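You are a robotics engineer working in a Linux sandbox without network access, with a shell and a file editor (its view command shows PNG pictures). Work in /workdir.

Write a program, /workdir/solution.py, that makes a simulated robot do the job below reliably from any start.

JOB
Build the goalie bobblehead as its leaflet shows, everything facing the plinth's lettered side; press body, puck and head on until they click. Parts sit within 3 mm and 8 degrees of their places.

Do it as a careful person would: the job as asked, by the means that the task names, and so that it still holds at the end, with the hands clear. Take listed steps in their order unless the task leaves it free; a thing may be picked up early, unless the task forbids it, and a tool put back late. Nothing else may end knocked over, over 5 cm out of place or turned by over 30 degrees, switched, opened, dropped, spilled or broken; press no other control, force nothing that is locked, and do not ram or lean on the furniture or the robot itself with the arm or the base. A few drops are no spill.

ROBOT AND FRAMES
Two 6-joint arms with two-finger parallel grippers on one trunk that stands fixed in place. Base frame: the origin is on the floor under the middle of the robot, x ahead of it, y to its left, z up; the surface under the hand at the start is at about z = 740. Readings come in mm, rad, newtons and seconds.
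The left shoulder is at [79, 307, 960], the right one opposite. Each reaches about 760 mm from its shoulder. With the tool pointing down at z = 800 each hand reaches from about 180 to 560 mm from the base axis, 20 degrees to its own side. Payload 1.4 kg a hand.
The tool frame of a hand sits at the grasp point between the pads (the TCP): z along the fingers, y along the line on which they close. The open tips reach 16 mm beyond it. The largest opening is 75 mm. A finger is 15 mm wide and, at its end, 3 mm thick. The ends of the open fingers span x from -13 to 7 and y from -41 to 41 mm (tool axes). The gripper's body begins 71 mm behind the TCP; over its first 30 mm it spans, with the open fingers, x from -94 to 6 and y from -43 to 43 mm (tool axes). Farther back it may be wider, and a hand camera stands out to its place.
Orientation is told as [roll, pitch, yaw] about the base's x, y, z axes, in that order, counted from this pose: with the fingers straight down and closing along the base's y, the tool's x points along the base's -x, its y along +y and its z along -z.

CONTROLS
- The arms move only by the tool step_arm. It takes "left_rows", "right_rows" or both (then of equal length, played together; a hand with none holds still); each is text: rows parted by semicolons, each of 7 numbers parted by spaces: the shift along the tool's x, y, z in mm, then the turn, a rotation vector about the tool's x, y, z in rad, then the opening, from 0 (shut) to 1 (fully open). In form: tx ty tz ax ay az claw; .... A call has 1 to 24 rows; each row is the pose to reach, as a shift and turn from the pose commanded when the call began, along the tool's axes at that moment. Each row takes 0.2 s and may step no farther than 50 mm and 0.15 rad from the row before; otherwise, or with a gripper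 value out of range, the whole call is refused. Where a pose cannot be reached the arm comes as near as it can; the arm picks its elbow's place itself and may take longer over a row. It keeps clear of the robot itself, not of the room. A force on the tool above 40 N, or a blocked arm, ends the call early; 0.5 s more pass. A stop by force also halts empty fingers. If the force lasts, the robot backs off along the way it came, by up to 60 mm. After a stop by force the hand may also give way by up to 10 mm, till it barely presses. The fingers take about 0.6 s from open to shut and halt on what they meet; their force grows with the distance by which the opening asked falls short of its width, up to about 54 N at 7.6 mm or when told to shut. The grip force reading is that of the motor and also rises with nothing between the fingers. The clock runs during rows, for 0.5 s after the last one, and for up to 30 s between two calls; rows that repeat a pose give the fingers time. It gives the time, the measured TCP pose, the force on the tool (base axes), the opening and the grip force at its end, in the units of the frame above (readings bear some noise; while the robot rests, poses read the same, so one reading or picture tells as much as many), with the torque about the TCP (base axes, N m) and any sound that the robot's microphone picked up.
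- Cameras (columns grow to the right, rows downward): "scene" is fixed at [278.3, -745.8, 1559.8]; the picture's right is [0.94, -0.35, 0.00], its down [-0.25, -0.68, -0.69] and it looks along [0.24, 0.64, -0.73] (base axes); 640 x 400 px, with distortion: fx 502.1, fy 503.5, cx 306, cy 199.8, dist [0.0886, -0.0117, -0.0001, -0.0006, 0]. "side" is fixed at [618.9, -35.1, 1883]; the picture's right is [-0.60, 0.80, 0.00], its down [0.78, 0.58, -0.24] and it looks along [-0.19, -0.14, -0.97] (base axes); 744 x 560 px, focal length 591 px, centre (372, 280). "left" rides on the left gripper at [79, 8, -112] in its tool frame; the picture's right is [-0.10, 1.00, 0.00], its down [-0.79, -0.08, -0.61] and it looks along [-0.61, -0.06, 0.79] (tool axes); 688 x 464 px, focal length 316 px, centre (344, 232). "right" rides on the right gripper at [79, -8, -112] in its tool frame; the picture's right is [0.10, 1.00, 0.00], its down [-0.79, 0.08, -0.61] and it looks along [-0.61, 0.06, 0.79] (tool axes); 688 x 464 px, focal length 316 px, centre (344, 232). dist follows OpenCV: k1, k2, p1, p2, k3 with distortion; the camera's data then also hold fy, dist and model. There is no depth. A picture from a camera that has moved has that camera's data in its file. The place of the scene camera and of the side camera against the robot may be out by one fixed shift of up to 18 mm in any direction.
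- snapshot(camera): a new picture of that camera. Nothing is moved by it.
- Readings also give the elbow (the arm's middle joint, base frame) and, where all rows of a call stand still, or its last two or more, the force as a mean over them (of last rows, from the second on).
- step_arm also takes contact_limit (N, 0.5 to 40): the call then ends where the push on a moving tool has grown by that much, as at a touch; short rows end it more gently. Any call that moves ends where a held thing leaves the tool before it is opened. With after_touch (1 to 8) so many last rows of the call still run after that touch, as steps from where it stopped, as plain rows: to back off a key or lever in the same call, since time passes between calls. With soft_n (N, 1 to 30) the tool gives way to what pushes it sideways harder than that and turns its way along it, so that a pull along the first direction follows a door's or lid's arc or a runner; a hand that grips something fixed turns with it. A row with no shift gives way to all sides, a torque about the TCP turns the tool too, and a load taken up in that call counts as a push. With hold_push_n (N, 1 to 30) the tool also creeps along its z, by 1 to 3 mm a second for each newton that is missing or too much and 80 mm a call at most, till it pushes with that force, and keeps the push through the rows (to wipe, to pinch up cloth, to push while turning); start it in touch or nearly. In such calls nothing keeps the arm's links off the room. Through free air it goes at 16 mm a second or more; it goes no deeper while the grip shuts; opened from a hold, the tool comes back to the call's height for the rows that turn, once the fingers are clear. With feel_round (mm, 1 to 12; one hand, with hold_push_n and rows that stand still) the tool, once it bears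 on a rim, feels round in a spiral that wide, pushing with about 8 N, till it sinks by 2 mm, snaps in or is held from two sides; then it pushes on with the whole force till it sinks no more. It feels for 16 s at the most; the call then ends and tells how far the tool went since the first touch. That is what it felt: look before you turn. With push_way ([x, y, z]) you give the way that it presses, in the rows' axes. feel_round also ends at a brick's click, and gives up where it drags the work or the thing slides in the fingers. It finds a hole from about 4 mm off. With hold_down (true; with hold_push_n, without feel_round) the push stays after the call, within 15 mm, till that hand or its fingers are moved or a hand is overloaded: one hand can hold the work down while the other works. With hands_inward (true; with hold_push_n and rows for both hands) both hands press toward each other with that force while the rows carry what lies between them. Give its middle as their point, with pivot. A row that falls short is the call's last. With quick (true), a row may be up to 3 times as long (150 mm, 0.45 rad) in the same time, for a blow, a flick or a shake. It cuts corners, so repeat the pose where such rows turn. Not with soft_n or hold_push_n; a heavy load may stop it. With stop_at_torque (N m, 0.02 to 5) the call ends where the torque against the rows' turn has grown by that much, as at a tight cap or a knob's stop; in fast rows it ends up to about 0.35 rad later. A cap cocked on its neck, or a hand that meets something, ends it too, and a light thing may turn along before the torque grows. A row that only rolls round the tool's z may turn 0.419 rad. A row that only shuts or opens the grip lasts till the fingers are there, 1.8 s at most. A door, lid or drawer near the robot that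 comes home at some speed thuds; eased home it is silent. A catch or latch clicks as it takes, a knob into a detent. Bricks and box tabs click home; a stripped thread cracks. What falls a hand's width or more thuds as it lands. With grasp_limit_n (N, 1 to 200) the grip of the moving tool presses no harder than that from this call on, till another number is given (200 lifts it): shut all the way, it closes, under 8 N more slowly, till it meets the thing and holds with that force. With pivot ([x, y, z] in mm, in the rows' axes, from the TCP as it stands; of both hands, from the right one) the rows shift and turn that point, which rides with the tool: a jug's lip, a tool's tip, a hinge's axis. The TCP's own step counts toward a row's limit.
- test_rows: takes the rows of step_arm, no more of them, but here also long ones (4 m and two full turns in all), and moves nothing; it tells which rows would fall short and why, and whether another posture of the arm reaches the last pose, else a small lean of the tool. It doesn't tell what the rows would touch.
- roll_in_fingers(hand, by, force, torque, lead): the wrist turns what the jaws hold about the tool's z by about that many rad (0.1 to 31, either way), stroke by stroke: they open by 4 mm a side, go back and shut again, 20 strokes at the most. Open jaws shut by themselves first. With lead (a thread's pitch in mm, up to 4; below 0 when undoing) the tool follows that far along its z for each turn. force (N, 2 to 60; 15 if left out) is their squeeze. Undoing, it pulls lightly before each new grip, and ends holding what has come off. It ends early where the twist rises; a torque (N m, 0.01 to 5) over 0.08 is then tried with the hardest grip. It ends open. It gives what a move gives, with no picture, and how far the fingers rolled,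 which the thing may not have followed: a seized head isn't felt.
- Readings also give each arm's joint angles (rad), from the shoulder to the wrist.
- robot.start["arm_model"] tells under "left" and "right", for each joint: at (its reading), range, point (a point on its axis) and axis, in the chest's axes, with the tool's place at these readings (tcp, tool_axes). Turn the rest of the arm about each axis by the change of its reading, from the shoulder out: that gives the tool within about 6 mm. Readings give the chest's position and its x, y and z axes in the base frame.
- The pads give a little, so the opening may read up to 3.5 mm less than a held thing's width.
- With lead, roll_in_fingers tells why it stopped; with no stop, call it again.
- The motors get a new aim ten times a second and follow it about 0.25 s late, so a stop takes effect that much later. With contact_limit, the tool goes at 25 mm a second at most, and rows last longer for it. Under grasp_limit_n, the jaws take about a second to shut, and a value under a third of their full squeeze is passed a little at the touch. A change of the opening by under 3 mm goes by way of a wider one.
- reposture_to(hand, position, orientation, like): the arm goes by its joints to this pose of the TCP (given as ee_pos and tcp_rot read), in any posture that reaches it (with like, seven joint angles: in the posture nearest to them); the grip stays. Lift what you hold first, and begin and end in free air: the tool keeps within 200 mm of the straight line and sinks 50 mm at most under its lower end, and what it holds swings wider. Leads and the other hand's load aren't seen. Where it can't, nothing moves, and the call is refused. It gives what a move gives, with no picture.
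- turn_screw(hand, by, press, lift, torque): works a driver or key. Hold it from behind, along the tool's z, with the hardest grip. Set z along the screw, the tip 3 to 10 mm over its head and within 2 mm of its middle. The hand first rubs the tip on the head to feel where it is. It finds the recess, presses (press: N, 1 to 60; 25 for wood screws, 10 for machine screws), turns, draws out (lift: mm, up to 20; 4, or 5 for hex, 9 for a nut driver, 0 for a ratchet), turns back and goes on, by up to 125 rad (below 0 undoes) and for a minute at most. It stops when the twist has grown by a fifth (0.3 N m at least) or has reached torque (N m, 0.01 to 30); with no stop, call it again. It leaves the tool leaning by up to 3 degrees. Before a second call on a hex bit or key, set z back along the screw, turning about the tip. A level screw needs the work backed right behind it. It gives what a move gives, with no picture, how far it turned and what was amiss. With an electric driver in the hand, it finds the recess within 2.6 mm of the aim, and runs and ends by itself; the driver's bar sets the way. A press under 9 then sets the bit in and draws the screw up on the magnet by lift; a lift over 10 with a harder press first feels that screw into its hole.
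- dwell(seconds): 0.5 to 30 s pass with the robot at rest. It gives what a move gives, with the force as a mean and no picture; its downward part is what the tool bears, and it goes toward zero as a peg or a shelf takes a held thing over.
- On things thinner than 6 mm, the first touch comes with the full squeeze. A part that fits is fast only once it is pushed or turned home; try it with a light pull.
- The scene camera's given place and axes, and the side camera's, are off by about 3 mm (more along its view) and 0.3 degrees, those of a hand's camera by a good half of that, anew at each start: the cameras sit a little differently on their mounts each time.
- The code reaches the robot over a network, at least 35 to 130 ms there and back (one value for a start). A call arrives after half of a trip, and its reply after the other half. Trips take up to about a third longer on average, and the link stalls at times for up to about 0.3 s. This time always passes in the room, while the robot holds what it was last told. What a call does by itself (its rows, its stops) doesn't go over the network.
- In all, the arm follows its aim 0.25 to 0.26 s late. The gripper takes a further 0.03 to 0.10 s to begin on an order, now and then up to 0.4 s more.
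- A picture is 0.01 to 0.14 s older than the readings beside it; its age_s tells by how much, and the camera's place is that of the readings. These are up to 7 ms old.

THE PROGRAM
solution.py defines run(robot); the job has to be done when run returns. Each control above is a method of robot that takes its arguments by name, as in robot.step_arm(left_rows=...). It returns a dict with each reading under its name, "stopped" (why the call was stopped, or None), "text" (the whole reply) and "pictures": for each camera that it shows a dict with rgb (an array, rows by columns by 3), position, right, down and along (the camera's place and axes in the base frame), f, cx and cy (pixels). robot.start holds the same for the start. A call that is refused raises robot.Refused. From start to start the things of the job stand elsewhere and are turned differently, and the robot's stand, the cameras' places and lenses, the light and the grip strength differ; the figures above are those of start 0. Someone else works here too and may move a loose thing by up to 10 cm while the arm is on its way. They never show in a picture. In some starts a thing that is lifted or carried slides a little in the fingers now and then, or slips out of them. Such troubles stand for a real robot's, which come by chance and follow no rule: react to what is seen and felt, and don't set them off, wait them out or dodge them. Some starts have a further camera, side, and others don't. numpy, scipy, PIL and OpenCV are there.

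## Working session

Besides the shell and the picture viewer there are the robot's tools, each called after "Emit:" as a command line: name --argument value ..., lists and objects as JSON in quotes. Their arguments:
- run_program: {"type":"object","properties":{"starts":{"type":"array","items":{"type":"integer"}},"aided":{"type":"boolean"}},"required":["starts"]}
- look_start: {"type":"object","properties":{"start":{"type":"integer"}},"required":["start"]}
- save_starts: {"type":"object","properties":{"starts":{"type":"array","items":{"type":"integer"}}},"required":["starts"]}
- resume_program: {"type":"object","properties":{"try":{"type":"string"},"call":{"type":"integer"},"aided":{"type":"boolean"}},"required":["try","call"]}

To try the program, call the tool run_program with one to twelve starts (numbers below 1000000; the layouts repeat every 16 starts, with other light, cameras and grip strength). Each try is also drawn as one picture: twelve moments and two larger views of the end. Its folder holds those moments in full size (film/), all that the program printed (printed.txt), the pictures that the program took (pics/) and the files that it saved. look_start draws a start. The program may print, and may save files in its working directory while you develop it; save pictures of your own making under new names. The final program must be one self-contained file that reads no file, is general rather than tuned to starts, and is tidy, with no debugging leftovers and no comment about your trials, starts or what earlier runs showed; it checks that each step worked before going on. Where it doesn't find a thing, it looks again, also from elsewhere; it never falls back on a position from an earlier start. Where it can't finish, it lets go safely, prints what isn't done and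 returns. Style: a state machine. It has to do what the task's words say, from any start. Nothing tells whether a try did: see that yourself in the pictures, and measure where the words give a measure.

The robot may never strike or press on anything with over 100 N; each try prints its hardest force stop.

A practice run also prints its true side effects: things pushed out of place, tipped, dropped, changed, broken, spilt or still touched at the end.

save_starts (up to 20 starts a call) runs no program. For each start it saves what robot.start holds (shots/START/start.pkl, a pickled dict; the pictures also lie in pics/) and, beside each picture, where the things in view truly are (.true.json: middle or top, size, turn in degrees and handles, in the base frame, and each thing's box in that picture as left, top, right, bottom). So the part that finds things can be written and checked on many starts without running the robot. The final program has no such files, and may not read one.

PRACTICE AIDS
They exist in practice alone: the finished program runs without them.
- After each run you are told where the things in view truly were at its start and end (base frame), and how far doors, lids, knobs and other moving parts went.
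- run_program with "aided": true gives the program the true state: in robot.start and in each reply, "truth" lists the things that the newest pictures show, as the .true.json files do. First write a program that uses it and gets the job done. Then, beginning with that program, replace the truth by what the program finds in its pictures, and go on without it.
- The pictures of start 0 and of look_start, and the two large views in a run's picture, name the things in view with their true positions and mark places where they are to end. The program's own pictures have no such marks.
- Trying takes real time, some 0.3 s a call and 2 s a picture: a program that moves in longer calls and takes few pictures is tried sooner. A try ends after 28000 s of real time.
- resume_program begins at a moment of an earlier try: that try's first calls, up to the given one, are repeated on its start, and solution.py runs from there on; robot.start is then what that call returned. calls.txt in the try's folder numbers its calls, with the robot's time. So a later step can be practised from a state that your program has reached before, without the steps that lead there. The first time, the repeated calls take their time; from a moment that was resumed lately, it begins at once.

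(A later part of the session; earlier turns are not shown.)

```bash
cd /workdir && cat src/l_job.py dev/hooks.py dev/aided.py dev/lib2.py dev/ed.py dev/far.py dev/dry.py; cat log.sh sum.sh; ls runs
```

```text
# ---------------------------------------------------------------- the job

OVERVIEW = np.array([0.0, -0.3, 1.72, 1.48, 0, 0])


def next_aim(eye, misses):
    """The likeliest place of a seat's mouth about the one that is seen from the direction `eye`.

    Sight errs most along its own line. A miss tells where the mouth is not, and how high its rim lies.
    """
    places = np.stack(np.meshgrid(*[np.linspace(-4, 4, 25)] * 3), -1).reshape(-1, 3)
    odds = np.exp(-0.5 * (places @ inv(0.9 ** 2 * np.eye(3) + 1.6 ** 2 * np.outer(eye, eye)) * places).sum(1))
    for miss in misses:
        odds *= 1 - 0.8 * np.exp(-0.5 * ((places - miss)[:, :2] ** 2).sum(1) / 0.8 ** 2)
        odds *= np.exp(-0.5 * (places[:, 2] - min(miss[2], 1.5) - 0.3) ** 2 / len(misses))
    return places[odds.argmax()] * [1, 1, 0]


class Job(Skills):
    """The state machine. Each state is a method that does its step, checks it and returns the next state."""

    def __init__(self, robot):
        super().__init__(robot)
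        self.todo, self.leg, self.leads = list(SEATS), None, {}
        self.troubles, self.misses = 0, []

    def run(self):
        state = self.start
        while state:
            try:
                state = state()
            except (Trouble, self.robot.Refused) as trouble:
                print(f'{state.__name__}: {trouble}')
                self.troubles += 1
                state = self.recover if self.troubles < 5 else None

    @property
    def arm(self):
        return self.arms[self.leg.side]

    @property
    def holding(self):
        return bool(self.leg and self.held(self.arm))

    def mouth(self, height=0.0):
        """The part's pose when it is that high over the mouth of its seat."""
        seat = self.leg.seat
        return self.belief.pose(seat.base) @ seat.pose @ shift(z=seat.depth + height)

    def height(self):
        return (inv(self.mouth()) @ self.belief.pose(self.leg.part))[2, 3]

    def start(self):
        for arm in self.arms.values():
            self.park(arm)
            self.calibrate(arm)
        return self.survey

    def survey(self):
        """Looks over the whole table, for the things and for what else stands on it."""
        sights = []
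        for side, arm in self.arms.items():
            for azimuth in () if self.held(arm) else (0.45, -0.1, -0.65):
                self.travel(arm, OVERVIEW + [SIDES[side] * azimuth, 0, 0, 0, 0, 0])
                sights.append(Sight(side, arm.joints, self.picture(arm)))
                self.tint[side] = np.median([sight.view.tint for sight in sights if sight.side == side], axis=0)
        self.find_things(sights)
        self.inspect('plinth')
        return self.carry if self.holding else self.choose

    def inspect(self, name):
        """Looks at a thing from near by; one that was only seen from afar is tried facing all ways."""
        root = self.belief.root(name)
        arm = self.approach(name)
        if root not in self.leads:
            return self.look(arm, name)
        place = (self.belief.pose(root) @ inv(turned(root, 0, 0)[0]))[:2, 3]
        score, belief = recognise(self.belief, self.picture(arm), arm.side + ' camera', root, turned(root, *place), 15)
        if score < 0.42:
            raise Trouble(f'the {root} is not where it seemed to be')
        self.belief = belief
        del self.leads[root]

    def choose(self):
        """Plans the next leg: of the leaflet's next part, or of a later one that stands in its way."""
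        if not self.todo:
            return self.finish
        part, self.leg, self.misses = self.todo[0], None, []
        self.inspect(part)
        leg = plan_leg(self.belief, self.ground, part)
        blocker, swept = in_the_way(self.belief, self.ground, leg, part, [n for n in self.todo[1:] if n in ('body', 'head')])
        if blocker:
            self.inspect(blocker)
            leg = plan_leg(self.belief, self.ground, blocker, vacate=swept) or leg
        if not leg:
            raise Trouble(f'no grip brings the {part} to its place')
        self.leg = leg
        if part == 'puck' == leg.part:
            self.belief.put(part, 'world', leg.start, doubt(2, 0, 0, 0))
        return self.reach

    def reach(self):
        arm, grip, part = self.arm, self.leg.grip, self.leg.part
        arm.fingers(grip.opening)
        self.travel(arm, self.belief.posture(arm.side, self.belief.pose(part) @ backed(grip, grip.gate + 25)))
        self.look(arm, part)
        self.slide(arm, self.belief.pose(part) @ backed(grip, grip.gate))
        scale = np.diag(1 / np.array([2, min(1.2, (grip.opening - grip.width) / 6), 2, 0.02, 0.04, 0.02]))
        self.look(arm, part)
        start = self.belief.pose(part)
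        for distance in (grip.gate, 0.6 * grip.gate, 0):
            if distance < grip.gate:
                self.slide(arm, start @ backed(grip, distance), 8)
            self.steer(arm, np.eye(4), start @ backed(grip, distance), scale)
        self.look(arm, part)
        if np.linalg.norm(self.miss(arm, np.eye(4), self.belief.pose(part) @ grip.hand)[:3]) > 12:
            raise Trouble(f'the {part} is not between the fingers')
        return self.grasp

    def gripped(self):
        width = self.leg.grip.width
        return max(width - 7, 2) < self.arm.width < width + 7

    def check_grip(self):
        if not self.gripped():
            raise Trouble(f'the {self.leg.part} is not in the fingers')

    def grasp(self):
        arm, part = self.arm, self.leg.part
        arm.fingers(0)
        self.check_grip()
        self.belief.attach(part, arm.side)
        self.belief.loosen(part, [0.7, 1.5, 0.7, 0.03, 0.03, 0.03 * (part != 'puck')], inv(self.belief.local[part]))
        self.slide(arm, shift(*35 * self.belief.pose(part)[:3, 2]) @ self.belief.pose(arm.side))
        self.check_grip()
        self.look(arm, part)
        return self.carry

    def carry(self):
        """Brings the part to where the camera sees both it and all of its base."""
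        arm, leg = self.arm, self.leg
        back = shift(*(-45 * leg.grip.way * [1, 1, 0] + 35 * UP))
        self.travel(arm, self.belief.posture(arm.side, self.mouth() @ back @ self.belief.pose(arm.side, leg.part)))
        self.check_grip()
        self.look(arm, leg.part, leg.seat.base)
        return self.align

    def align(self):
        """Steers the part to where a turn of the shoulder alone lowers it into its seat."""
        arm, part, seat = self.arm, self.leg.part, self.leg.seat
        self.slide(arm, self.mouth(12) @ self.belief.pose(arm.side, part))
        across = 0.55 if seat.depth else 4.0
        scale = np.diag(1 / doubt(across, 2, 0.035, across / SHAPES[part].high[0]))
        for _ in range(4):
            self.check_grip()
            self.look(arm, part, seat.base)
            point = self.belief.local[part]
            arc = (adjoint(inv(point)) @ LINKAGE.jacobian(arm.q))[:3, 1]
            scale[:2, 2] = -arc[:2] / arc[2] / across
            aim = next_aim(unit(self.belief.pose(arm.side + ' camera', part)[:3, 3]), self.misses)
            if self.steer(arm, point, self.mouth() @ shift(*(aim + 4.5 * arc / arc[2])), scale):
                break
        return self.insert

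    def clicked(self):
        """Whether the part has clicked home, and all that popped loose under it has clicked again."""
        heard = self.arm.heard
        return heard.count('snap') > heard.count('pop') and self.height() < 4 - self.leg.seat.depth

    def insert(self):
        """Sinks the part by small steps. It presses harder only once it is seen to have gone in."""
        arm, part, seat = self.arm, self.leg.part, self.leg.seat
        arm.heard, force = '', 2
        self.lower(arm, self.belief.local[part], self.height() + 2.5)
        landing = (inv(self.mouth()) @ self.belief.pose(part))[:3, 3]
        for _ in range(30 if seat.depth else 0):
            before = self.height()
            self.press(arm, part, self.mouth(max(before - 3, -seat.depth - 1)), force)
            if self.clicked():
                break
            if before - self.height() < 1:
                self.look(arm, part, seat.base)
                if force == 2:
                    landing[2] = self.height()
                force += 2 if force < 8 else 4
                if self.clicked() or force > self.firmest():
                    break
        seated = self.clicked() if seat.clicks else self.height() < -0.6 * seat.depth or not seat.depth
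        arm.relax()
        self.check_grip()
        if seated:
            return self.release
        self.misses.append(landing)
        if len(self.misses) % 6 == 0:
            raise Trouble(f'the {part} does not go into its seat')
        self.slide(arm, shift(z=12 - self.height()) @ self.belief.pose(arm.side))
        return self.align

    def firmest(self):
        """The most force that the part may be pressed with at its present height."""
        seat, height = self.leg.seat, self.height()
        if height > -1.8:
            return 4
        if seat.clicks:
            return 24 if height < 9 - seat.depth else 8
        return 8 if height > 2 - seat.depth else 0

    def back_off(self):
        arm, grip = self.arm, self.leg.grip
        arm.fingers(grip.opening)
        self.slide(arm, self.belief.pose(arm.side) @ inv(grip.hand) @ backed(grip, grip.gate + 25))

    def release(self):
        part, seat = self.leg.part, self.leg.seat
        spin = part != 'puck'
        self.belief.put(part, seat.base, seat.pose, doubt(0.7, 0.5, 0.03, 0.03 * spin) if seat.depth else doubt(5, 0, 0, 0.1 * spin))
        self.back_off()
        return self.verify if seat.depth else self.choose

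    def verify(self):
        """Measures where the part has come to sit."""
        arm, part, seat = self.arm, self.leg.part, self.leg.seat
        view, camera = self.look(arm, self.belief.root(part)), arm.side + ' camera'
        self.belief.put(part, seat.base, seat.pose, doubt(1, 2, 0.04, 0.04 * (part != 'puck')))
        score, found = find_again(self.belief, view, camera, part)
        self.belief = found
        off = untwist(inv(seat.pose) @ found.local[part])
        print(f'{part}: {np.linalg.norm(off[:3]):.1f} mm and {np.degrees(np.linalg.norm(off[3:])):.1f} degrees from its place', score, off.round(2))
        self.todo.remove(part)
        return self.choose

    def recover(self):
        """Gets the hand clear of the work after a step that failed, with the part if it still holds it."""
        if self.holding and self.gripped():
            if self.belief.pose(self.leg.part)[2, 3] < self.mouth(25)[2, 3]:
                self.slide(self.arm, shift(z=30) @ self.belief.pose(self.arm.side))
            return self.survey
        if self.holding:
            self.belief.attach(self.leg.part, 'world')
            self.belief.put(self.leg.part, 'world', stand(*self.belief.pose(self.leg.part)[:2, 3], 0), doubt(30, 0, 0, 1))
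            if self.arm.width > 2:
                self.lower(self.arm, np.eye(4), 40)
        if self.leg:
            self.back_off()
            self.leg = None
        return self.survey

    def finish(self):
        for arm in self.arms.values():
            self.park(arm)


def run(robot):
    Job(robot).run()


# ---- development hooks
import pickle, time, traceback, os
np.set_printoptions(linewidth=220, suppress=True, precision=2)
LOG = open('log.txt', 'w'); N = dict(call=0, look=0); TRUTH = {}; SAVED = []
def say(*a): LOG.write('[%d] ' % N['call'] + ' '.join(map(str, a)) + '\n'); LOG.flush()
def mm(v): return np.r_[np.round(v[:3], 1), np.round(np.degrees(v[3:]), 1)]
class Spy:
    def __init__(s, robot): s.r = robot; s.start = robot.start; s.Refused = robot.Refused; s.last = s.job = None; s.note(robot.start)
    def note(s, r):
        for t in r.get('truth') or []:
            o = TRUTH.get(t['name']); TRUTH[t['name']] = t
            if o and truth_poses([t]) and s.job and not (s.job.holding and s.job.leg.part in truth_poses([t])) and (np.abs(np.subtract(o['centre'], t['centre'])).max() > 2 or abs(t['tilt'] - o['tilt']) > 2): say('TRUTH', t['name'], o['centre'], o['yaw'], '->', t['centre'], t['yaw'], 'tilt', t['tilt'], t['foot_top_z'])
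    def __getattr__(s, name):
        def call(**k):
            r = getattr(s.r, name)(**k); N['call'] += 1; s.last = {**(s.last or {}), **r}; s.note(r)
            extra = [l for l in r['text'].splitlines() if not l.startswith(('time', 'left_', 'right_', 'chest')) and l.strip() and 'joints allow' not in l] if name != 'snapshot' else []
            if extra: say('TEXT', *extra)
            return r
        return call
def truth_poses(things):
    W = {}
    for t in things:
        for w, n, off, dy in (('bobblehead plinth','plinth',(0,0),0),('goalie body','body',(0,5.5),0),('bear head','head',(0,2),-90),('backdrop board','backdrop',(0,0),0),('goalie stick','stick',(5.5,0),0),('tiny puck','puck',(0,0),0)):
            if w in t['name']: W[n] = shift(*t['centre'][:2], t['foot_top_z'][0]) @ turn('z', np.radians(t['yaw'] + dy)) @ shift(*off)
    return W
def overlay(view, belief, camera, names, text):
    scene = belief.scene(camera, belief.things()); uv = np.vstack([outline(view, scene, belief.things().index(n)).uv for n in names] + [np.zeros((0, 2))])
    if len(uv) < 2: uv = np.array([[0, 0], view.size], float)
    size = 480; c = (uv.min(0) + uv.max(0)) / 2; s = size / ((uv.max(0) - uv.min(0)).max() + 30); M = np.c_[-np.eye(2) * s, size / 2 + c * s]
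    im = cv2.warpAffine((255 * (view.rgb / 255) ** .6).astype(np.uint8), M, (size, size), flags=cv2.INTER_CUBIC)
    for u in uv @ M[:, :2].T + M[:, 2]: cv2.circle(im, tuple((u * 8).astype(int)), 3, (0, 255, 255), -1, cv2.LINE_AA, 3)
    cv2.putText(im, text, (2, 16), 0, .55, (255, 255, 0)); cv2.imwrite('look%03d.jpg' % N['look'], im[..., ::-1], [1, 90])
_look, _again, _steer, _rec, _drive, _press = Skills.look, find_again, Skills.steer, recognise, Arm.drive, Skills.press; SCORES = []; DRIVES = []
def find_again(b, view, cam, name):
    r = _again(b, view, cam, name); SCORES.append('%s %.2f %s' % (name, r[0], mm(untwist(inv(b.pose(name, cam)) @ r[1].pose(name, cam))))); return r
_pic = Skills.picture
def picture(self, arm): N['view'] = _pic(self, arm); return N['view']
Skills.picture = picture
def recognise(b, view, cam, name, poses, across):
    r = _rec(b, view, cam, name, poses, across); N['look'] += 1; T = r[1].pose(name)
    pickle.dump((vars(b), view.rgb.astype(np.uint8), view.tint, cam.split()[0], 75, [name]), open('look%03d.pkl' % N['look'], 'wb')) if PICKLES else 0
    say('recognise', N['look'], name, '%.2f' % r[0], T[:2, 3].round(), round(np.degrees(heading(T)))); overlay(view, r[1], cam, r[1].family(name), '%d %s %.2f' % (N['look'], name, r[0])); return r
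def drive(self, rows, lead):
    q0, c0, lag = self.q, self.command, self.lag.copy(); _drive(self, rows, lead); DRIVES.append((N['call'], self.side, len(rows), q0, c0, rows[-1], self.command, self.q, lag))
Arm.drive = drive
def press(self, arm, part, goal, force):
    h0 = self.height(); m0 = self.miss(arm, self.belief.local[part], goal); _press(self, arm, part, goal, force)
    say('press', force, 'h %.1f -> %.1f' % (h0, self.height()), -self.miss(arm, self.belief.local[part], goal)[:2].round(1), 'F', np.array(arm.reply[arm.side + '_contact_force']))
Skills.press = press
def print(*a): say('PRINT', *a)
def look(self, arm, *names):
    N['look'] += 1; SCORES.clear(); b0 = self.belief.moved(); cam = arm.side + ' camera'
    try: return _look(self, arm, *names)
    finally:
        view = N['view']; say('look', N['look'], *SCORES)
        pickle.dump((vars(b0), view.rgb.astype(np.uint8), view.tint, arm.side, arm.width, names), open('look%03d.pkl' % N['look'], 'wb')) if PICKLES else 0
        overlay(view, self.belief, cam, [m for n in names if n in SHAPES for m in self.belief.family(self.belief.root(n))], '%d %s' % (N['look'], ' '.join(names)))
Skills.look = look
def steer(self, arm, point, goal, tol):
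    m0, c0 = self.miss(arm, point, goal), N['call']; ok = _steer(self, arm, point, goal, tol); ok or N['call'] - c0 < 3 or say('steer', N['call'] - c0, mm(m0), '->', mm(self.miss(arm, point, goal)), '%.1f' % np.abs(tol @ self.miss(arm, point, goal)).max()); return ok
Skills.steer = steer
def truth_things(self, sights):
    W = truth_poses(TRUTH.values()); b = self.belief; first = not b.things()
    N['survey'] = N.get('survey', 0) + 1
    pickle.dump((vars(b), [(s, q, v.rgb.astype(np.uint8), v.tint) for s, q, v in sights]), open('survey%s.pkl' % ('' if first else N['survey']), 'wb'))
    pickle.dump(TRUTH, open('truth%d.pkl' % N['survey'], 'wb'))
    fallen = [n for t in TRUTH.values() if t.get('tilt', 0) > 25 for n in truth_poses([t])]
    if fallen:
        for n in fallen:
            say('FALLEN', [t for t in TRUTH.values() if n in truth_poses([t])])
            b.put(n, 'world', shift(*W[n][:2, 3], TABLE - SHAPES[n].middle[2] + 15), doubt(3, 0, 0, 0))
        for n in fallen:
            arm = self.approach(n); N['look'] += 1; view = self.picture(arm)
            pickle.dump((vars(self.belief), view.rgb.astype(np.uint8), view.tint, arm.side, arm.width, [n]), open('look%03d.pkl' % N['look'], 'wb')); say('near', N['look'], n)
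        raise SystemExit
    if 'plinth' not in W: W['plinth'] = stand(605, -150, -np.pi / 2)
    for n in ('plinth', 'body', 'head', 'puck'):
        if b.parent.get(n, 'world') == 'world': b.put(n, 'world', W[n], doubt(3, 0, 0, .03 * (n != 'puck'))); self.leads[n] = []
    if first:
        b.put('rest', 'world', W['backdrop'] @ inv(IN_REST['backdrop'].pose), doubt(3, 0, 0, .03)); self.leads['rest'] = []
        for n, T in IN_REST.items(): b.put(n, 'rest', T.pose, doubt(.5, .3, .015, .005))
    views = []
    for side, q, view in sights: c = b.moved(); c.arm_moved(side, q); views.append((view, c.pose(side + ' camera')))
    self.ground = Ground(b, views); cv2.imwrite('ground.png', np.clip(self.ground.height[::-1, ::-1] * .8 + 20 * self.ground.inside[::-1, ::-1], 0, 255).astype(np.uint8))
PICKLES = True
_rel, _low = Job.release, Skills.lower
def release(self):
    leg = self.leg
    if leg.seat.depth:
        b = self.belief; self.look(self.arm, leg.part, leg.seat.base); T = self.belief.pose(leg.part, leg.seat.base); ray = unit(self.belief.pose(self.arm.side + ' camera', leg.part)[:3, 3])
        say('SEATED', leg.part, mm(untwist(inv(leg.seat.pose) @ T)), 'eye', ray, 'misses', np.round(self.misses, 1).tolist()); self.belief = b
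    return _rel(self)
Job.release = release
def lower(self, arm, point, d):
    _low(self, arm, point, d); say('lower', mm(untwist(inv(self.mouth()) @ self.belief.pose(self.leg.part))), 'w=%.1f' % arm.width)
Skills.lower = lower
_fin = Arm.fingers
def fingers(self, opening):
    _fin(self, opening); opening or say('shut', self.width)
Arm.fingers = fingers
def traced(name):
    f = getattr(Job, name)
    def g(self, *a):
        leg = self.leg
        say('==', name, self.todo[:1], 't=%.0f' % (self.robot.last or {'time': 0})['time'], *a, *(('%s %s to %s z%.0f p%.2f c%.0f' % (leg.side, leg.part, leg.seat.base, leg.grip.hand[2, 3], np.arccos(-leg.grip.hand[2, 2]), leg.cost), leg.seat.pose[:2, 3].round()) if name == 'reach' else ('w=%.1f' % self.arm.width,) if leg else ()))
        return f(self, *a)
    g.__name__ = name; setattr(Job, name, g)
def run(robot):
    for n in STATES:
        if hasattr(Job, n): traced(n)
    try: spy = Spy(robot); spy.job = Job(spy); spy.job.run()
    except SystemExit: pass
    except BaseException: say(traceback.format_exc()); __import__('builtins').print(traceback.format_exc()[-150:])
    pickle.dump(DRIVES, open('drives.pkl', 'wb'))
STATES = 'start survey choose reach release recover finish give_up'.split()
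Job.find_things = truth_things
import sys,pickle,json,glob,os,time
from PIL import Image
for f in sorted(glob.glob('/workdir/src/*.py')): exec(compile(open(f).read(),f,'exec'))
np.set_printoptions(linewidth=200,suppress=True,precision=2)
_s=open('/workdir/dev/lib.py').read(); exec(_s[_s.index('def tile'):_s.index('def coarse')])
def truth_poses(things):
    W={}
    for t in things:
        for w,n,off,dy in(('bobblehead plinth','plinth',(0,0),0),('goalie body','body',(0,5.5),0),('bear head','head',(0,2),-90),('backdrop board','backdrop',(0,0),0),('goalie stick','stick',(5.5,0),0),('tiny puck','puck',(0,0),0)):
            if w in t['name']: W[n]=shift(*t['centre'][:2],t['foot_top_z'][0])@turn('z',np.radians(t['yaw']+dy))@shift(*off)
    return W
def layout(s):
    W=truth_poses([t for f in glob.glob(f'/workdir/shots/{s}/pics/*.true.json') for t in json.load(open(f))['things']])
    W.setdefault('plinth',stand(605,-150,-np.pi/2)); W['rest']=W['backdrop']@inv(IN_REST['backdrop'].pose); return W
class Fake:
    def __init__(s,n): s.start=pickle.load(open(f'/workdir/shots/{n}/start.pkl','rb'))
def load_look(run,n):
    d=sorted(glob.glob('/workdir/runs/%s*'%run))[-1]; v,rgb,tint,side,w,names=pickle.load(open(d+'/look%03d.pkl'%n,'rb'))
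    b=Belief.__new__(Belief); b.__dict__.update(v); view=View(dict(rgb=rgb,f=316.1,cx=344,cy=232),tint); view.hide_hand(b.local[side+' camera'],w); return b,view,side,names
def load_survey(run,name='survey.pkl'):
    d=sorted(glob.glob('/workdir/runs/%s*'%run))[-1]; v,S=pickle.load(open(d+'/'+name,'rb'))
    b=Belief.__new__(Belief); b.__dict__.update(v); sights=[]
    for side,q,rgb,tint in S:
        view=View(dict(rgb=rgb,f=316.1,cx=344,cy=232),tint); view.hide_hand(b.local[side+' camera'],75); sights.append(Sight(side,q,view))
    return b,sights
def cameras(b,sights):
    out=[]
    for side,q,view in sights: c=b.moved(); c.arm_moved(side,q); out.append((view,c.pose(side+' camera')))
    return out
def sub(f,a,b,n=1):
    f='/workdir/'+f; s=open(f).read(); assert s.count(a)==n,(f,a,s.count(a)); open(f,'w').write(s.replace(a,b))
def between(f,a,b,new):
    f='/workdir/'+f; s=open(f).read(); i=s.index(a); j=s.index(b,i+1) if b else len(s); open(f,'w').write(s[:i]+new+s[j:])
exec(open('/workdir/dev/lib2.py').read())
cv2.setNumThreads(1)
anywhere=lambda xy: np.ones(np.shape(xy)[:-1])
for run in sys.argv[1:]:
    b,sights=load_survey(run); s=int(run.split('start')[1])%16; W=layout(s); out=[]; t0=time.time()
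    if s==0: W['plinth']=stand(605,-100,-np.pi/2)
    for name in PROBES:
        if name=='rest':
            b.put('rest','world',stand(5000,0,0),0)
            for n,S in IN_REST.items(): b.put(n,'rest',S.pose,doubt(.5,.3,.015,.005))
        found=search(b,sights,name,anywhere,False); b=joined(b,found,name); out.append('%.2f/%d'%(found[0][0].score,len(agreeing(found,found[0][0],name))))
    print(run[4:],'%.0fs'%(time.time()-t0),' | '.join('%s %s %.0fmm %.0fd'%(n[:2],o,np.linalg.norm((b.pose(n)-W[n])[:2,3]),np.degrees(wrap(heading(b.pose(n))-heading(W[n])))*(n!='puck')) for n,o in zip(PROBES,out)),flush=True)
exec(open('/workdir/dev/lib2.py').read())
for s in map(int,sys.argv[1:]):
    W=layout(s); r=Fake(s); arms={k:Arm(r,k) for k in SIDES}; b=Belief(arms)
    for k,sg in SIDES.items(): b.arm_moved(k,PARK[k])
    for n,T in W.items(): b.put(n,'world',T,doubt(1,1,.01,.01))
    class V:
        def project(s,p): return p[...,:2]
        def shows(s,uv):
            p=apply(inv(W['plinth']),np.dstack([uv,0*uv[...,0]])); return (uv[...,0]>220)&~((p[...,1]>125)&(abs(p[...,0])<260))&(p[...,0]>-330)
        odds=np.ones((5,5,3),np.float32)
    g=Ground(b,[(V(),np.eye(4))]); out=[]; t0=time.time()
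    todo=list(SEATS)
    for _ in range(14):
        if not todo: break
        n=todo[0]; leg=plan_leg(b,g,n); blk,sw=in_the_way(b,g,leg,n,[m for m in todo[1:] if m in('body','head')])
        if blk: leg=plan_leg(b,g,blk,vacate=sw) or leg
        if not leg: out.append('FAIL '+n); b.put(n,SEATS[n].base,SEATS[n].pose,doubt(1,1,.01,.01)); todo.pop(0); continue
        H=leg.grip.hand; end=b.pose(leg.seat.base)@leg.seat.pose; q=[b.posture(leg.side,T@H) for T in(leg.start,end)]; fin=leg.seat.base!='world'
        out.append('%s:%s z%.0f p%.2f c%.0f'%(leg.part[:4],leg.side[0],H[2,3],np.arccos(-H[2,2]),leg.cost)+('' if fin else '>(%.0f,%.0f)'%tuple(end[:2,3])))
        b.put(leg.part,leg.seat.base,leg.seat.pose,doubt(1,1,.01,.01))
        if fin: todo.pop(0)
    print(s,'%.0fs'%(time.time()-t0),'|'.join(out),flush=True)
#!/bin/bash
# log.sh [run-glob] : the log of the newest (or given) run
cd /workdir; d=$(ls -d runs/${1:-*}* | tail -1); echo $d; grep -v '^ *[~^]*$' $d/log.txt | sed 's/  */ /g; s/\[ /[/g; s/ \]/]/g' | cut -c1-${2:-230}
#!/bin/bash
# sum.sh <run-prefix> : one short line per event
cd /workdir; for d in runs/$1*; do echo "## $d"; grep -E "== reach|PRINT|SEATED|TEXT|FALLEN|Error|TRUTH" $d/log.txt | grep -v "heard: snap$" | sed -E 's/  */ /g; s/\[ /[/g; s/ \]/]/g; s/== reach \[.[a-z]*.\] //; s/ from its place.*//; s/SEATED ([a-z]*) .* misses/\1 misses/; s/ degrees/deg/; s/; the commanded.*//' | grep -v "misses \[\]" | grep -v "TRUTH.*tilt [0-3] " | cut -c1-${2:-130} | tr '\n' '|' | sed 's/PRINT //g'; echo; done
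002_start7
003_start7
004_start7
005_start4
006_start14
006_start9
007_start21
007_start23
007_start30
008_start16
008_start31
009_start5
010_start5
011_start5
012_start1
012_start15
012_start2
013_start1
014_start1
014_start2
015_start1
015_start2
015_start5
016_start0
016_start3
016_start6
016_start8
017_start10
017_start11
017_start3
017_start4
017_start7
017_start9
018_start10
018_start11
018_start3
018_start4
018_start7
018_start9
```

View /workdir/start0/pics/000_scene.png

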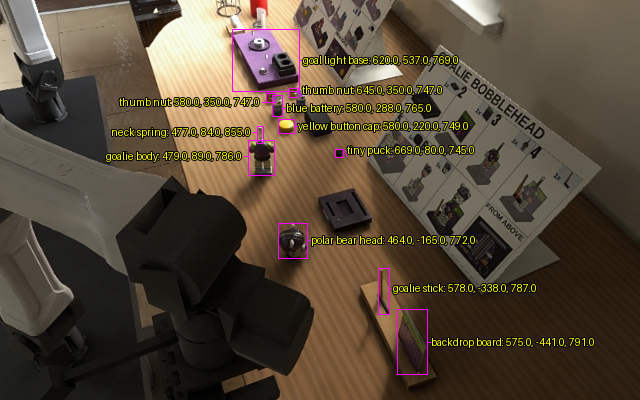

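```bash
cd /workdir && ls runs/016_start0 runs/018_start9 | head -80; ./log.sh 018_start9 170 | head -90
```

```text
runs/016_start0:
calls.txt
drives.pkl
film
film.png
ground.png
log.txt
look001.jpg
look001.pkl
look002.jpg
look002.pkl
look003.jpg
look003.pkl
look004.jpg
look004.pkl
look005.jpg
look005.pkl
look006.jpg
look006.pkl
look007.jpg
look007.pkl
look008.jpg
look008.pkl
look009.jpg
look009.pkl
look010.jpg
look010.pkl
look011.jpg
look011.pkl
look012.jpg
look012.pkl
look013.jpg
look013.pkl
look014.jpg
look014.pkl
look015.jpg
look015.pkl
look016.jpg
look016.pkl
look017.jpg
look017.pkl
pics
printed.txt
solution.py
survey.pkl

runs/018_start9:
calls.txt
drives.pkl
film
film.png
ground.png
log.txt
look001.jpg
look001.pkl
look002.jpg
look002.pkl
look003.jpg
look003.pkl
look004.jpg
look004.pkl
look005.jpg
look005.pkl
look006.jpg
look006.pkl
look007.jpg
look007.pkl
look008.jpg
look008.pkl
look009.jpg
look009.pkl
look010.jpg
look010.pkl
look011.jpg
look011.pkl
look012.jpg
look012.pkl
look013.jpg
look013.pkl
look014.jpg
runs/018_start9
[0] == start ['backdrop'] t=0
[5] == survey ['backdrop'] t=9
[20] recognise 1 plinth 0.68 [561. -150.] -90
[20] == choose ['backdrop'] t=34
[23] recognise 2 rest 0.74 [562. -478.] -99
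[23] == reach ['backdrop'] t=43 right backdrop to plinth z82 p0.40 c15 [0. 34.]
[25] look 3 rest 0.77 [-0.3 0.8 2.3 -0. 0.2 0.] backdrop 0.89 [0. -0.1 0.1 0. -0. -0.]
[27] look 4 rest 0.78 [-0.4 0.1 0.3 0. 0.1 0.1] backdrop 0.88 [0. -0. 0.1 0.1 -0. -0.]
[31] TRUTH backdrop board [547.0, -523.0, 792.0] -99.0 -> [552.0, -524.0, 791.0] -99.0 tilt 8 [746.0, 836.0]
[33] look 5 rest 0.61 [0.5 -1.3 0.3 -0.3 -0.3 0.1] backdrop 0.87 [0. -0.2 -0.6 -7. 0.1 -0.2]
[34] shut 71.1
[36] look 6 backdrop 0.91 [-0.9 -0.2 -0.2 -0.4 0. 0.1]
[39] look 7 backdrop 0.87 [0.1 -1. 0.8 0.1 -0. -0.2] plinth 0.85 [-1.6 0.3 0.3 0. 0.3 0.1]
[41] look 8 backdrop 0.90 [0. -0. 0.1 0.1 -0. -0.] plinth 0.85 [-0.8 0.2 0.5 0. 0.2 0.]
[45] steer 4 [0.8 1.9 -9.1 -0.3 0.2 -0.3] -> [-0. 0. 0.2 0.1 0.7 -0.1] 0.3
[46] look 9 backdrop 0.93 [-0. -0. 0. 0. 0. -0.] plinth 0.85 [-0.3 0.1 0.4 0.1 0.1 0.1]
[47] lower [0.3 0.3 1.3 -0.4 -0.9 -0.] w=71.1
[48] press 2 h 1.3 -> -0.3 [0.4 -0.1] F [4.5 1.3 4.2]
[49] press 2 h -0.3 -> -0.6 [-0.1 -0.1] F [5. 1.7 5.6]
[50] look 10 backdrop 0.93 [-0. -0. 0. 0. 0. 0.] plinth 0.70 [0.5 -2.5 -0.9 -0.1 0. 0.1]
[51] press 4 h 0.3 -> 0.3 [-0.4 2.] F [4.6 2.2 6.7]
[52] look 11 backdrop 0.93 [-0. -0. 0. 0. 0. 0.] plinth 0.80 [0. -0. -0.5 -0. 0.1 0.1]
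[56] look 12 backdrop 0.91 [-0. -0. 0. 0. 0. 0.] plinth 0.74 [-0.4 -0.3 0.2 -0.1 0.1 0.]
[62] steer 6 [-0.9 2.1 -2.1 0.5 -0. 0.] -> [-0. -0.4 -0.2 0.4 -0.1 0.4] 0.5
[63] look 13 backdrop 0.92 [-0. -0. -0. -0. 0. 0.] plinth 0.80 [0.5 1.3 0.1 0.1 -0. -0.]
[65] look 14 backdrop 0.92 [-0. -0. -0. -0. 0. -0.] plinth 0.78 [-0. 0.5 0.3 0.1 0. 0.]
[70] steer 5 [0.3 0.7 -0.7 0.5 0. 0.1] -> [0.2 -0.5 0.5 0.4 0.1 -0.2] 1.2
[71] look 15 backdrop 0.93 [-0. -0. 0. 0. 0. -0.] plinth 0.82 [0.1 0. -0.1 -0. 0. -0.]
[75] lower [-0.1 -0.5 -0.9 -0.8 -0.3 0.2] w=71.1
[76] press 2 h -0.9 -> -10.6 [-0.2 -0.5] F [8.1 2.4 -0.8]
[77] press 2 h -10.6 -> -11.8 [-0.1 -1.] F [3.9 2.9 4.8]
[78] press 2 h -11.8 -> -11.9 [-0.1 -0.9] F [4.1 1.4 6.2]
[79] look 16 backdrop 0.88 [-0. -0. 0. 0. 0. -0.] plinth 0.79 [0.1 -0.1 -0.9 -0. 0. 0.]
[80] == release ['backdrop'] t=138 w=71.1
[81] look 17 backdrop 0.87 [-0. -0. 0. 0. 0. -0.] plinth 0.75 [-0.2 0.6 0.1 -0. 0.1 0.]
[81] SEATED backdrop [-0. -1. 1.4 -0. -0.1 -0.] eye [0.05 -0.71 0.7] misses [[0.3, 0.3, 0.3]]
[84] look 18 plinth 0.87 [-0.1 1.4 0.7 0. 0. -0.]
[84] PRINT backdrop: 0.6 mm and 0.3 degrees from its place 0.9005063964418025 [0.27 -0.36 0.42 0. 0. -0.]
[84] == choose ['body'] t=144 w=75.3
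[87] recognise 19 body 0.67 [410. -142.] -17
[87] == reach ['body'] t=152 right body to plinth z70 p0.55 c12 [0. 0.]
[89] look 20 body 0.71 [0.1 1. 0.2 -0. -0. -0.]
[91] look 21 body 0.68 [-0.2 -0. -0.2 -0. 0. 0.]
[96] look 22 body 0.67 [-0.2 0.1 0.2 -0. 0. 0.]
[97] shut 58.5
[99] look 23 body 0.69 [0.3 -0. -0.2 -0. -0.1 -0.]
[102] look 24 body 0.66 [-0. -0.1 0. -0.1 -0. -0.1] plinth 0.79 [-0.7 2. 0.6 0.1 0.1 0.1]
[104] look 25 body 0.67 [-0. -0.1 0. -0. 0. -0.] plinth 0.82 [-0.2 0.1 -0.1 0. 0.1 0.]
[110] steer 6 [3.5 0.3 -8.7 -0.3 -0.3 -0.2] -> [-0.1 0.5 0.6 0.3 0.8 -0.5] 0.6
[111] look 26 body 0.67 [-0. -0. 0. -0. 0. -0.] plinth 0.77 [-0.5 -0.2 -0.3 -0.1 0.1 0.]
[113] lower [0.5 -0.3 0.7 -0.7 -1. 0.4] w=58.5
[114] press 2 h 0.7 -> -6.1 [-0. -0.3] F [5.9 2.1 0.5]
[115] TEXT heard: snap
[115] press 2 h -6.1 -> -7.5 [-0. -0.] F [2.7 1.4 2.6]
[116] == release ['body'] t=200 w=58.5
[117] look 27 body 0.63 [-0. -0. 0. -0. 0. 0.] plinth 0.77 [0. -0.5 -0.6 -0.1 0. 0.]
[117] SEATED body [-0. 0.8 0.4 0.2 0. 0.] eye [0.04 -0.74 0.68] misses []
[120] look 28 plinth 0.72 [1.1 -0.5 -0.1 -0.1 -0.1 -0.]
[120] PRINT body: 0.5 mm and 0.1 degrees from its place 0.625183737960886 [0.04 0.03 0.52 0. 0. -0.]
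[120] == choose ['stick'] t=205 w=74.8
[122] look 29 rest 0.74 [-1. 0.3 -0.6 -0. 0.1 0.1] stick 0.75 [0. -0. 0. -0. -0. -0.]
[122] == reach ['stick'] t=212 right stick to plinth z81 p0.44 c18 [-6. -31.]
[125] look 30 rest 0.66 [0.2 0.4 -0.3 0. 0. -0.1] stick 0.74 [0.1 -0. 0. -0.1 -0.1 -0.]
[127] look 31 rest 0.65 [-0. 0. 0.2 0. -0.1 -0.] stick 0.72 [0.8 -0.1 -0. -0.7 -0.6 -0.4]
[130] steer 3 [2.4 0. 3.2 0.7 1.6 0.] -> [0.5 0.3 1.2 0.4 0.3 -0.] 0.6
[136] steer 3 [2.1 -2.1 2.2 0.1 0.6 0.1] -> [0.2 -1. 0.5 -0.4 0.5 0.1] 0.8
[137] look 32 rest 0.66 [-0.1 -0.9 -1. -0. 0. 0.] stick 0.75 [0. 0.1 -0.2 -0.2 -0. -0.]
[138] shut 4.7
[140] look 33 stick 0.80 [-0. 0.7 0.3 0.3 -0.8 0.3]
[143] look 34 stick 0.74 [0.3 -1.5 1.5 -2. -0.5 -0.6] plinth 0.74 [-1.2 1.4 1.3 0.2 0.2 0.]
[145] look 35 stick 0.78 [-0. 0.1 -0. 0. 0. 0.1] plinth 0.76 [0.2 -0.4 0.1 -0. 0.1 -0.]
[147] look 36 stick 0.77 [-0. 0.1 -0.1 -0. 0. -0.1] plinth 0.73 [-0.4 0.4 0.1 0. 0. 0.]
[150] lower [0.3 -1. -0.9 -1.1 -0.7 0.3] w=4.7
[151] press 2 h -0.9 -> -1.5 [0.4 -1.3] F [5.1 3.1 3.]
[152] look 37 stick 0.75 [0. 0. -0.1 -0.1 -0. -0.1] plinth 0.71 [0.1 -0.8 -0.9 -0.1 0.1 -0.]
[153] press 4 h -0.7 -> -1.8 [0.2 -1.1] F [1.6 2.3 6.5]
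[154] press 4 h -1.8 -> -8.7 [-0.2 0.5] F [0.8 0.3 2.7]
[155] press 4 h -8.7 -> -9.2 [-0.6 1.1] F [-5.7 -2.4 4.1]
[156] look 38 stick 0.72 [0.1 0. -0.1 -0.1 -0.1 -0.1] plinth 0.75 [-0.9 0. 0.1 -0. 0. 0.1]
[157] == release ['stick'] t=269 w=4.7
[158] look 39 stick 0.70 [0. 0. -0. -0. -0. -0.] plinth 0.72 [-0.1 0.5 0.6 0.1 0. 0.]
[158] SEATED stick [0.4 1.5 -0.3 0.4 0. -0.3] eye [-0.16 -0.64 0.75] misses []
[159] TRUTH goalie stick [522.0, -139.0, 789.0] -90.0 -> [524.0, -138.0, 789.0] -90.0 tilt 0 [749.0, 829.0]
[161] look 40 plinth 0.77 [1.3 -0.1 -0. -0. -0.1 -0.1]
[161] PRINT stick: 1.3 mm and 1.1 degrees from its place 0.7812784992233228 [0.84 0.33 0.99 0. -0.02 -0.01]
[161] == choose ['puck'] t=274 w=25.8
[163] recognise 41 puck 0.83 [533. -31.] 0
[163] == reach ['puck'] t=280 right puck to plinth z20 p0.70 c29 [33. -29.]
[166] look 42 puck 0.86 [-0.8 1.8 -0.8 -0.1 -0. 0.1]
```

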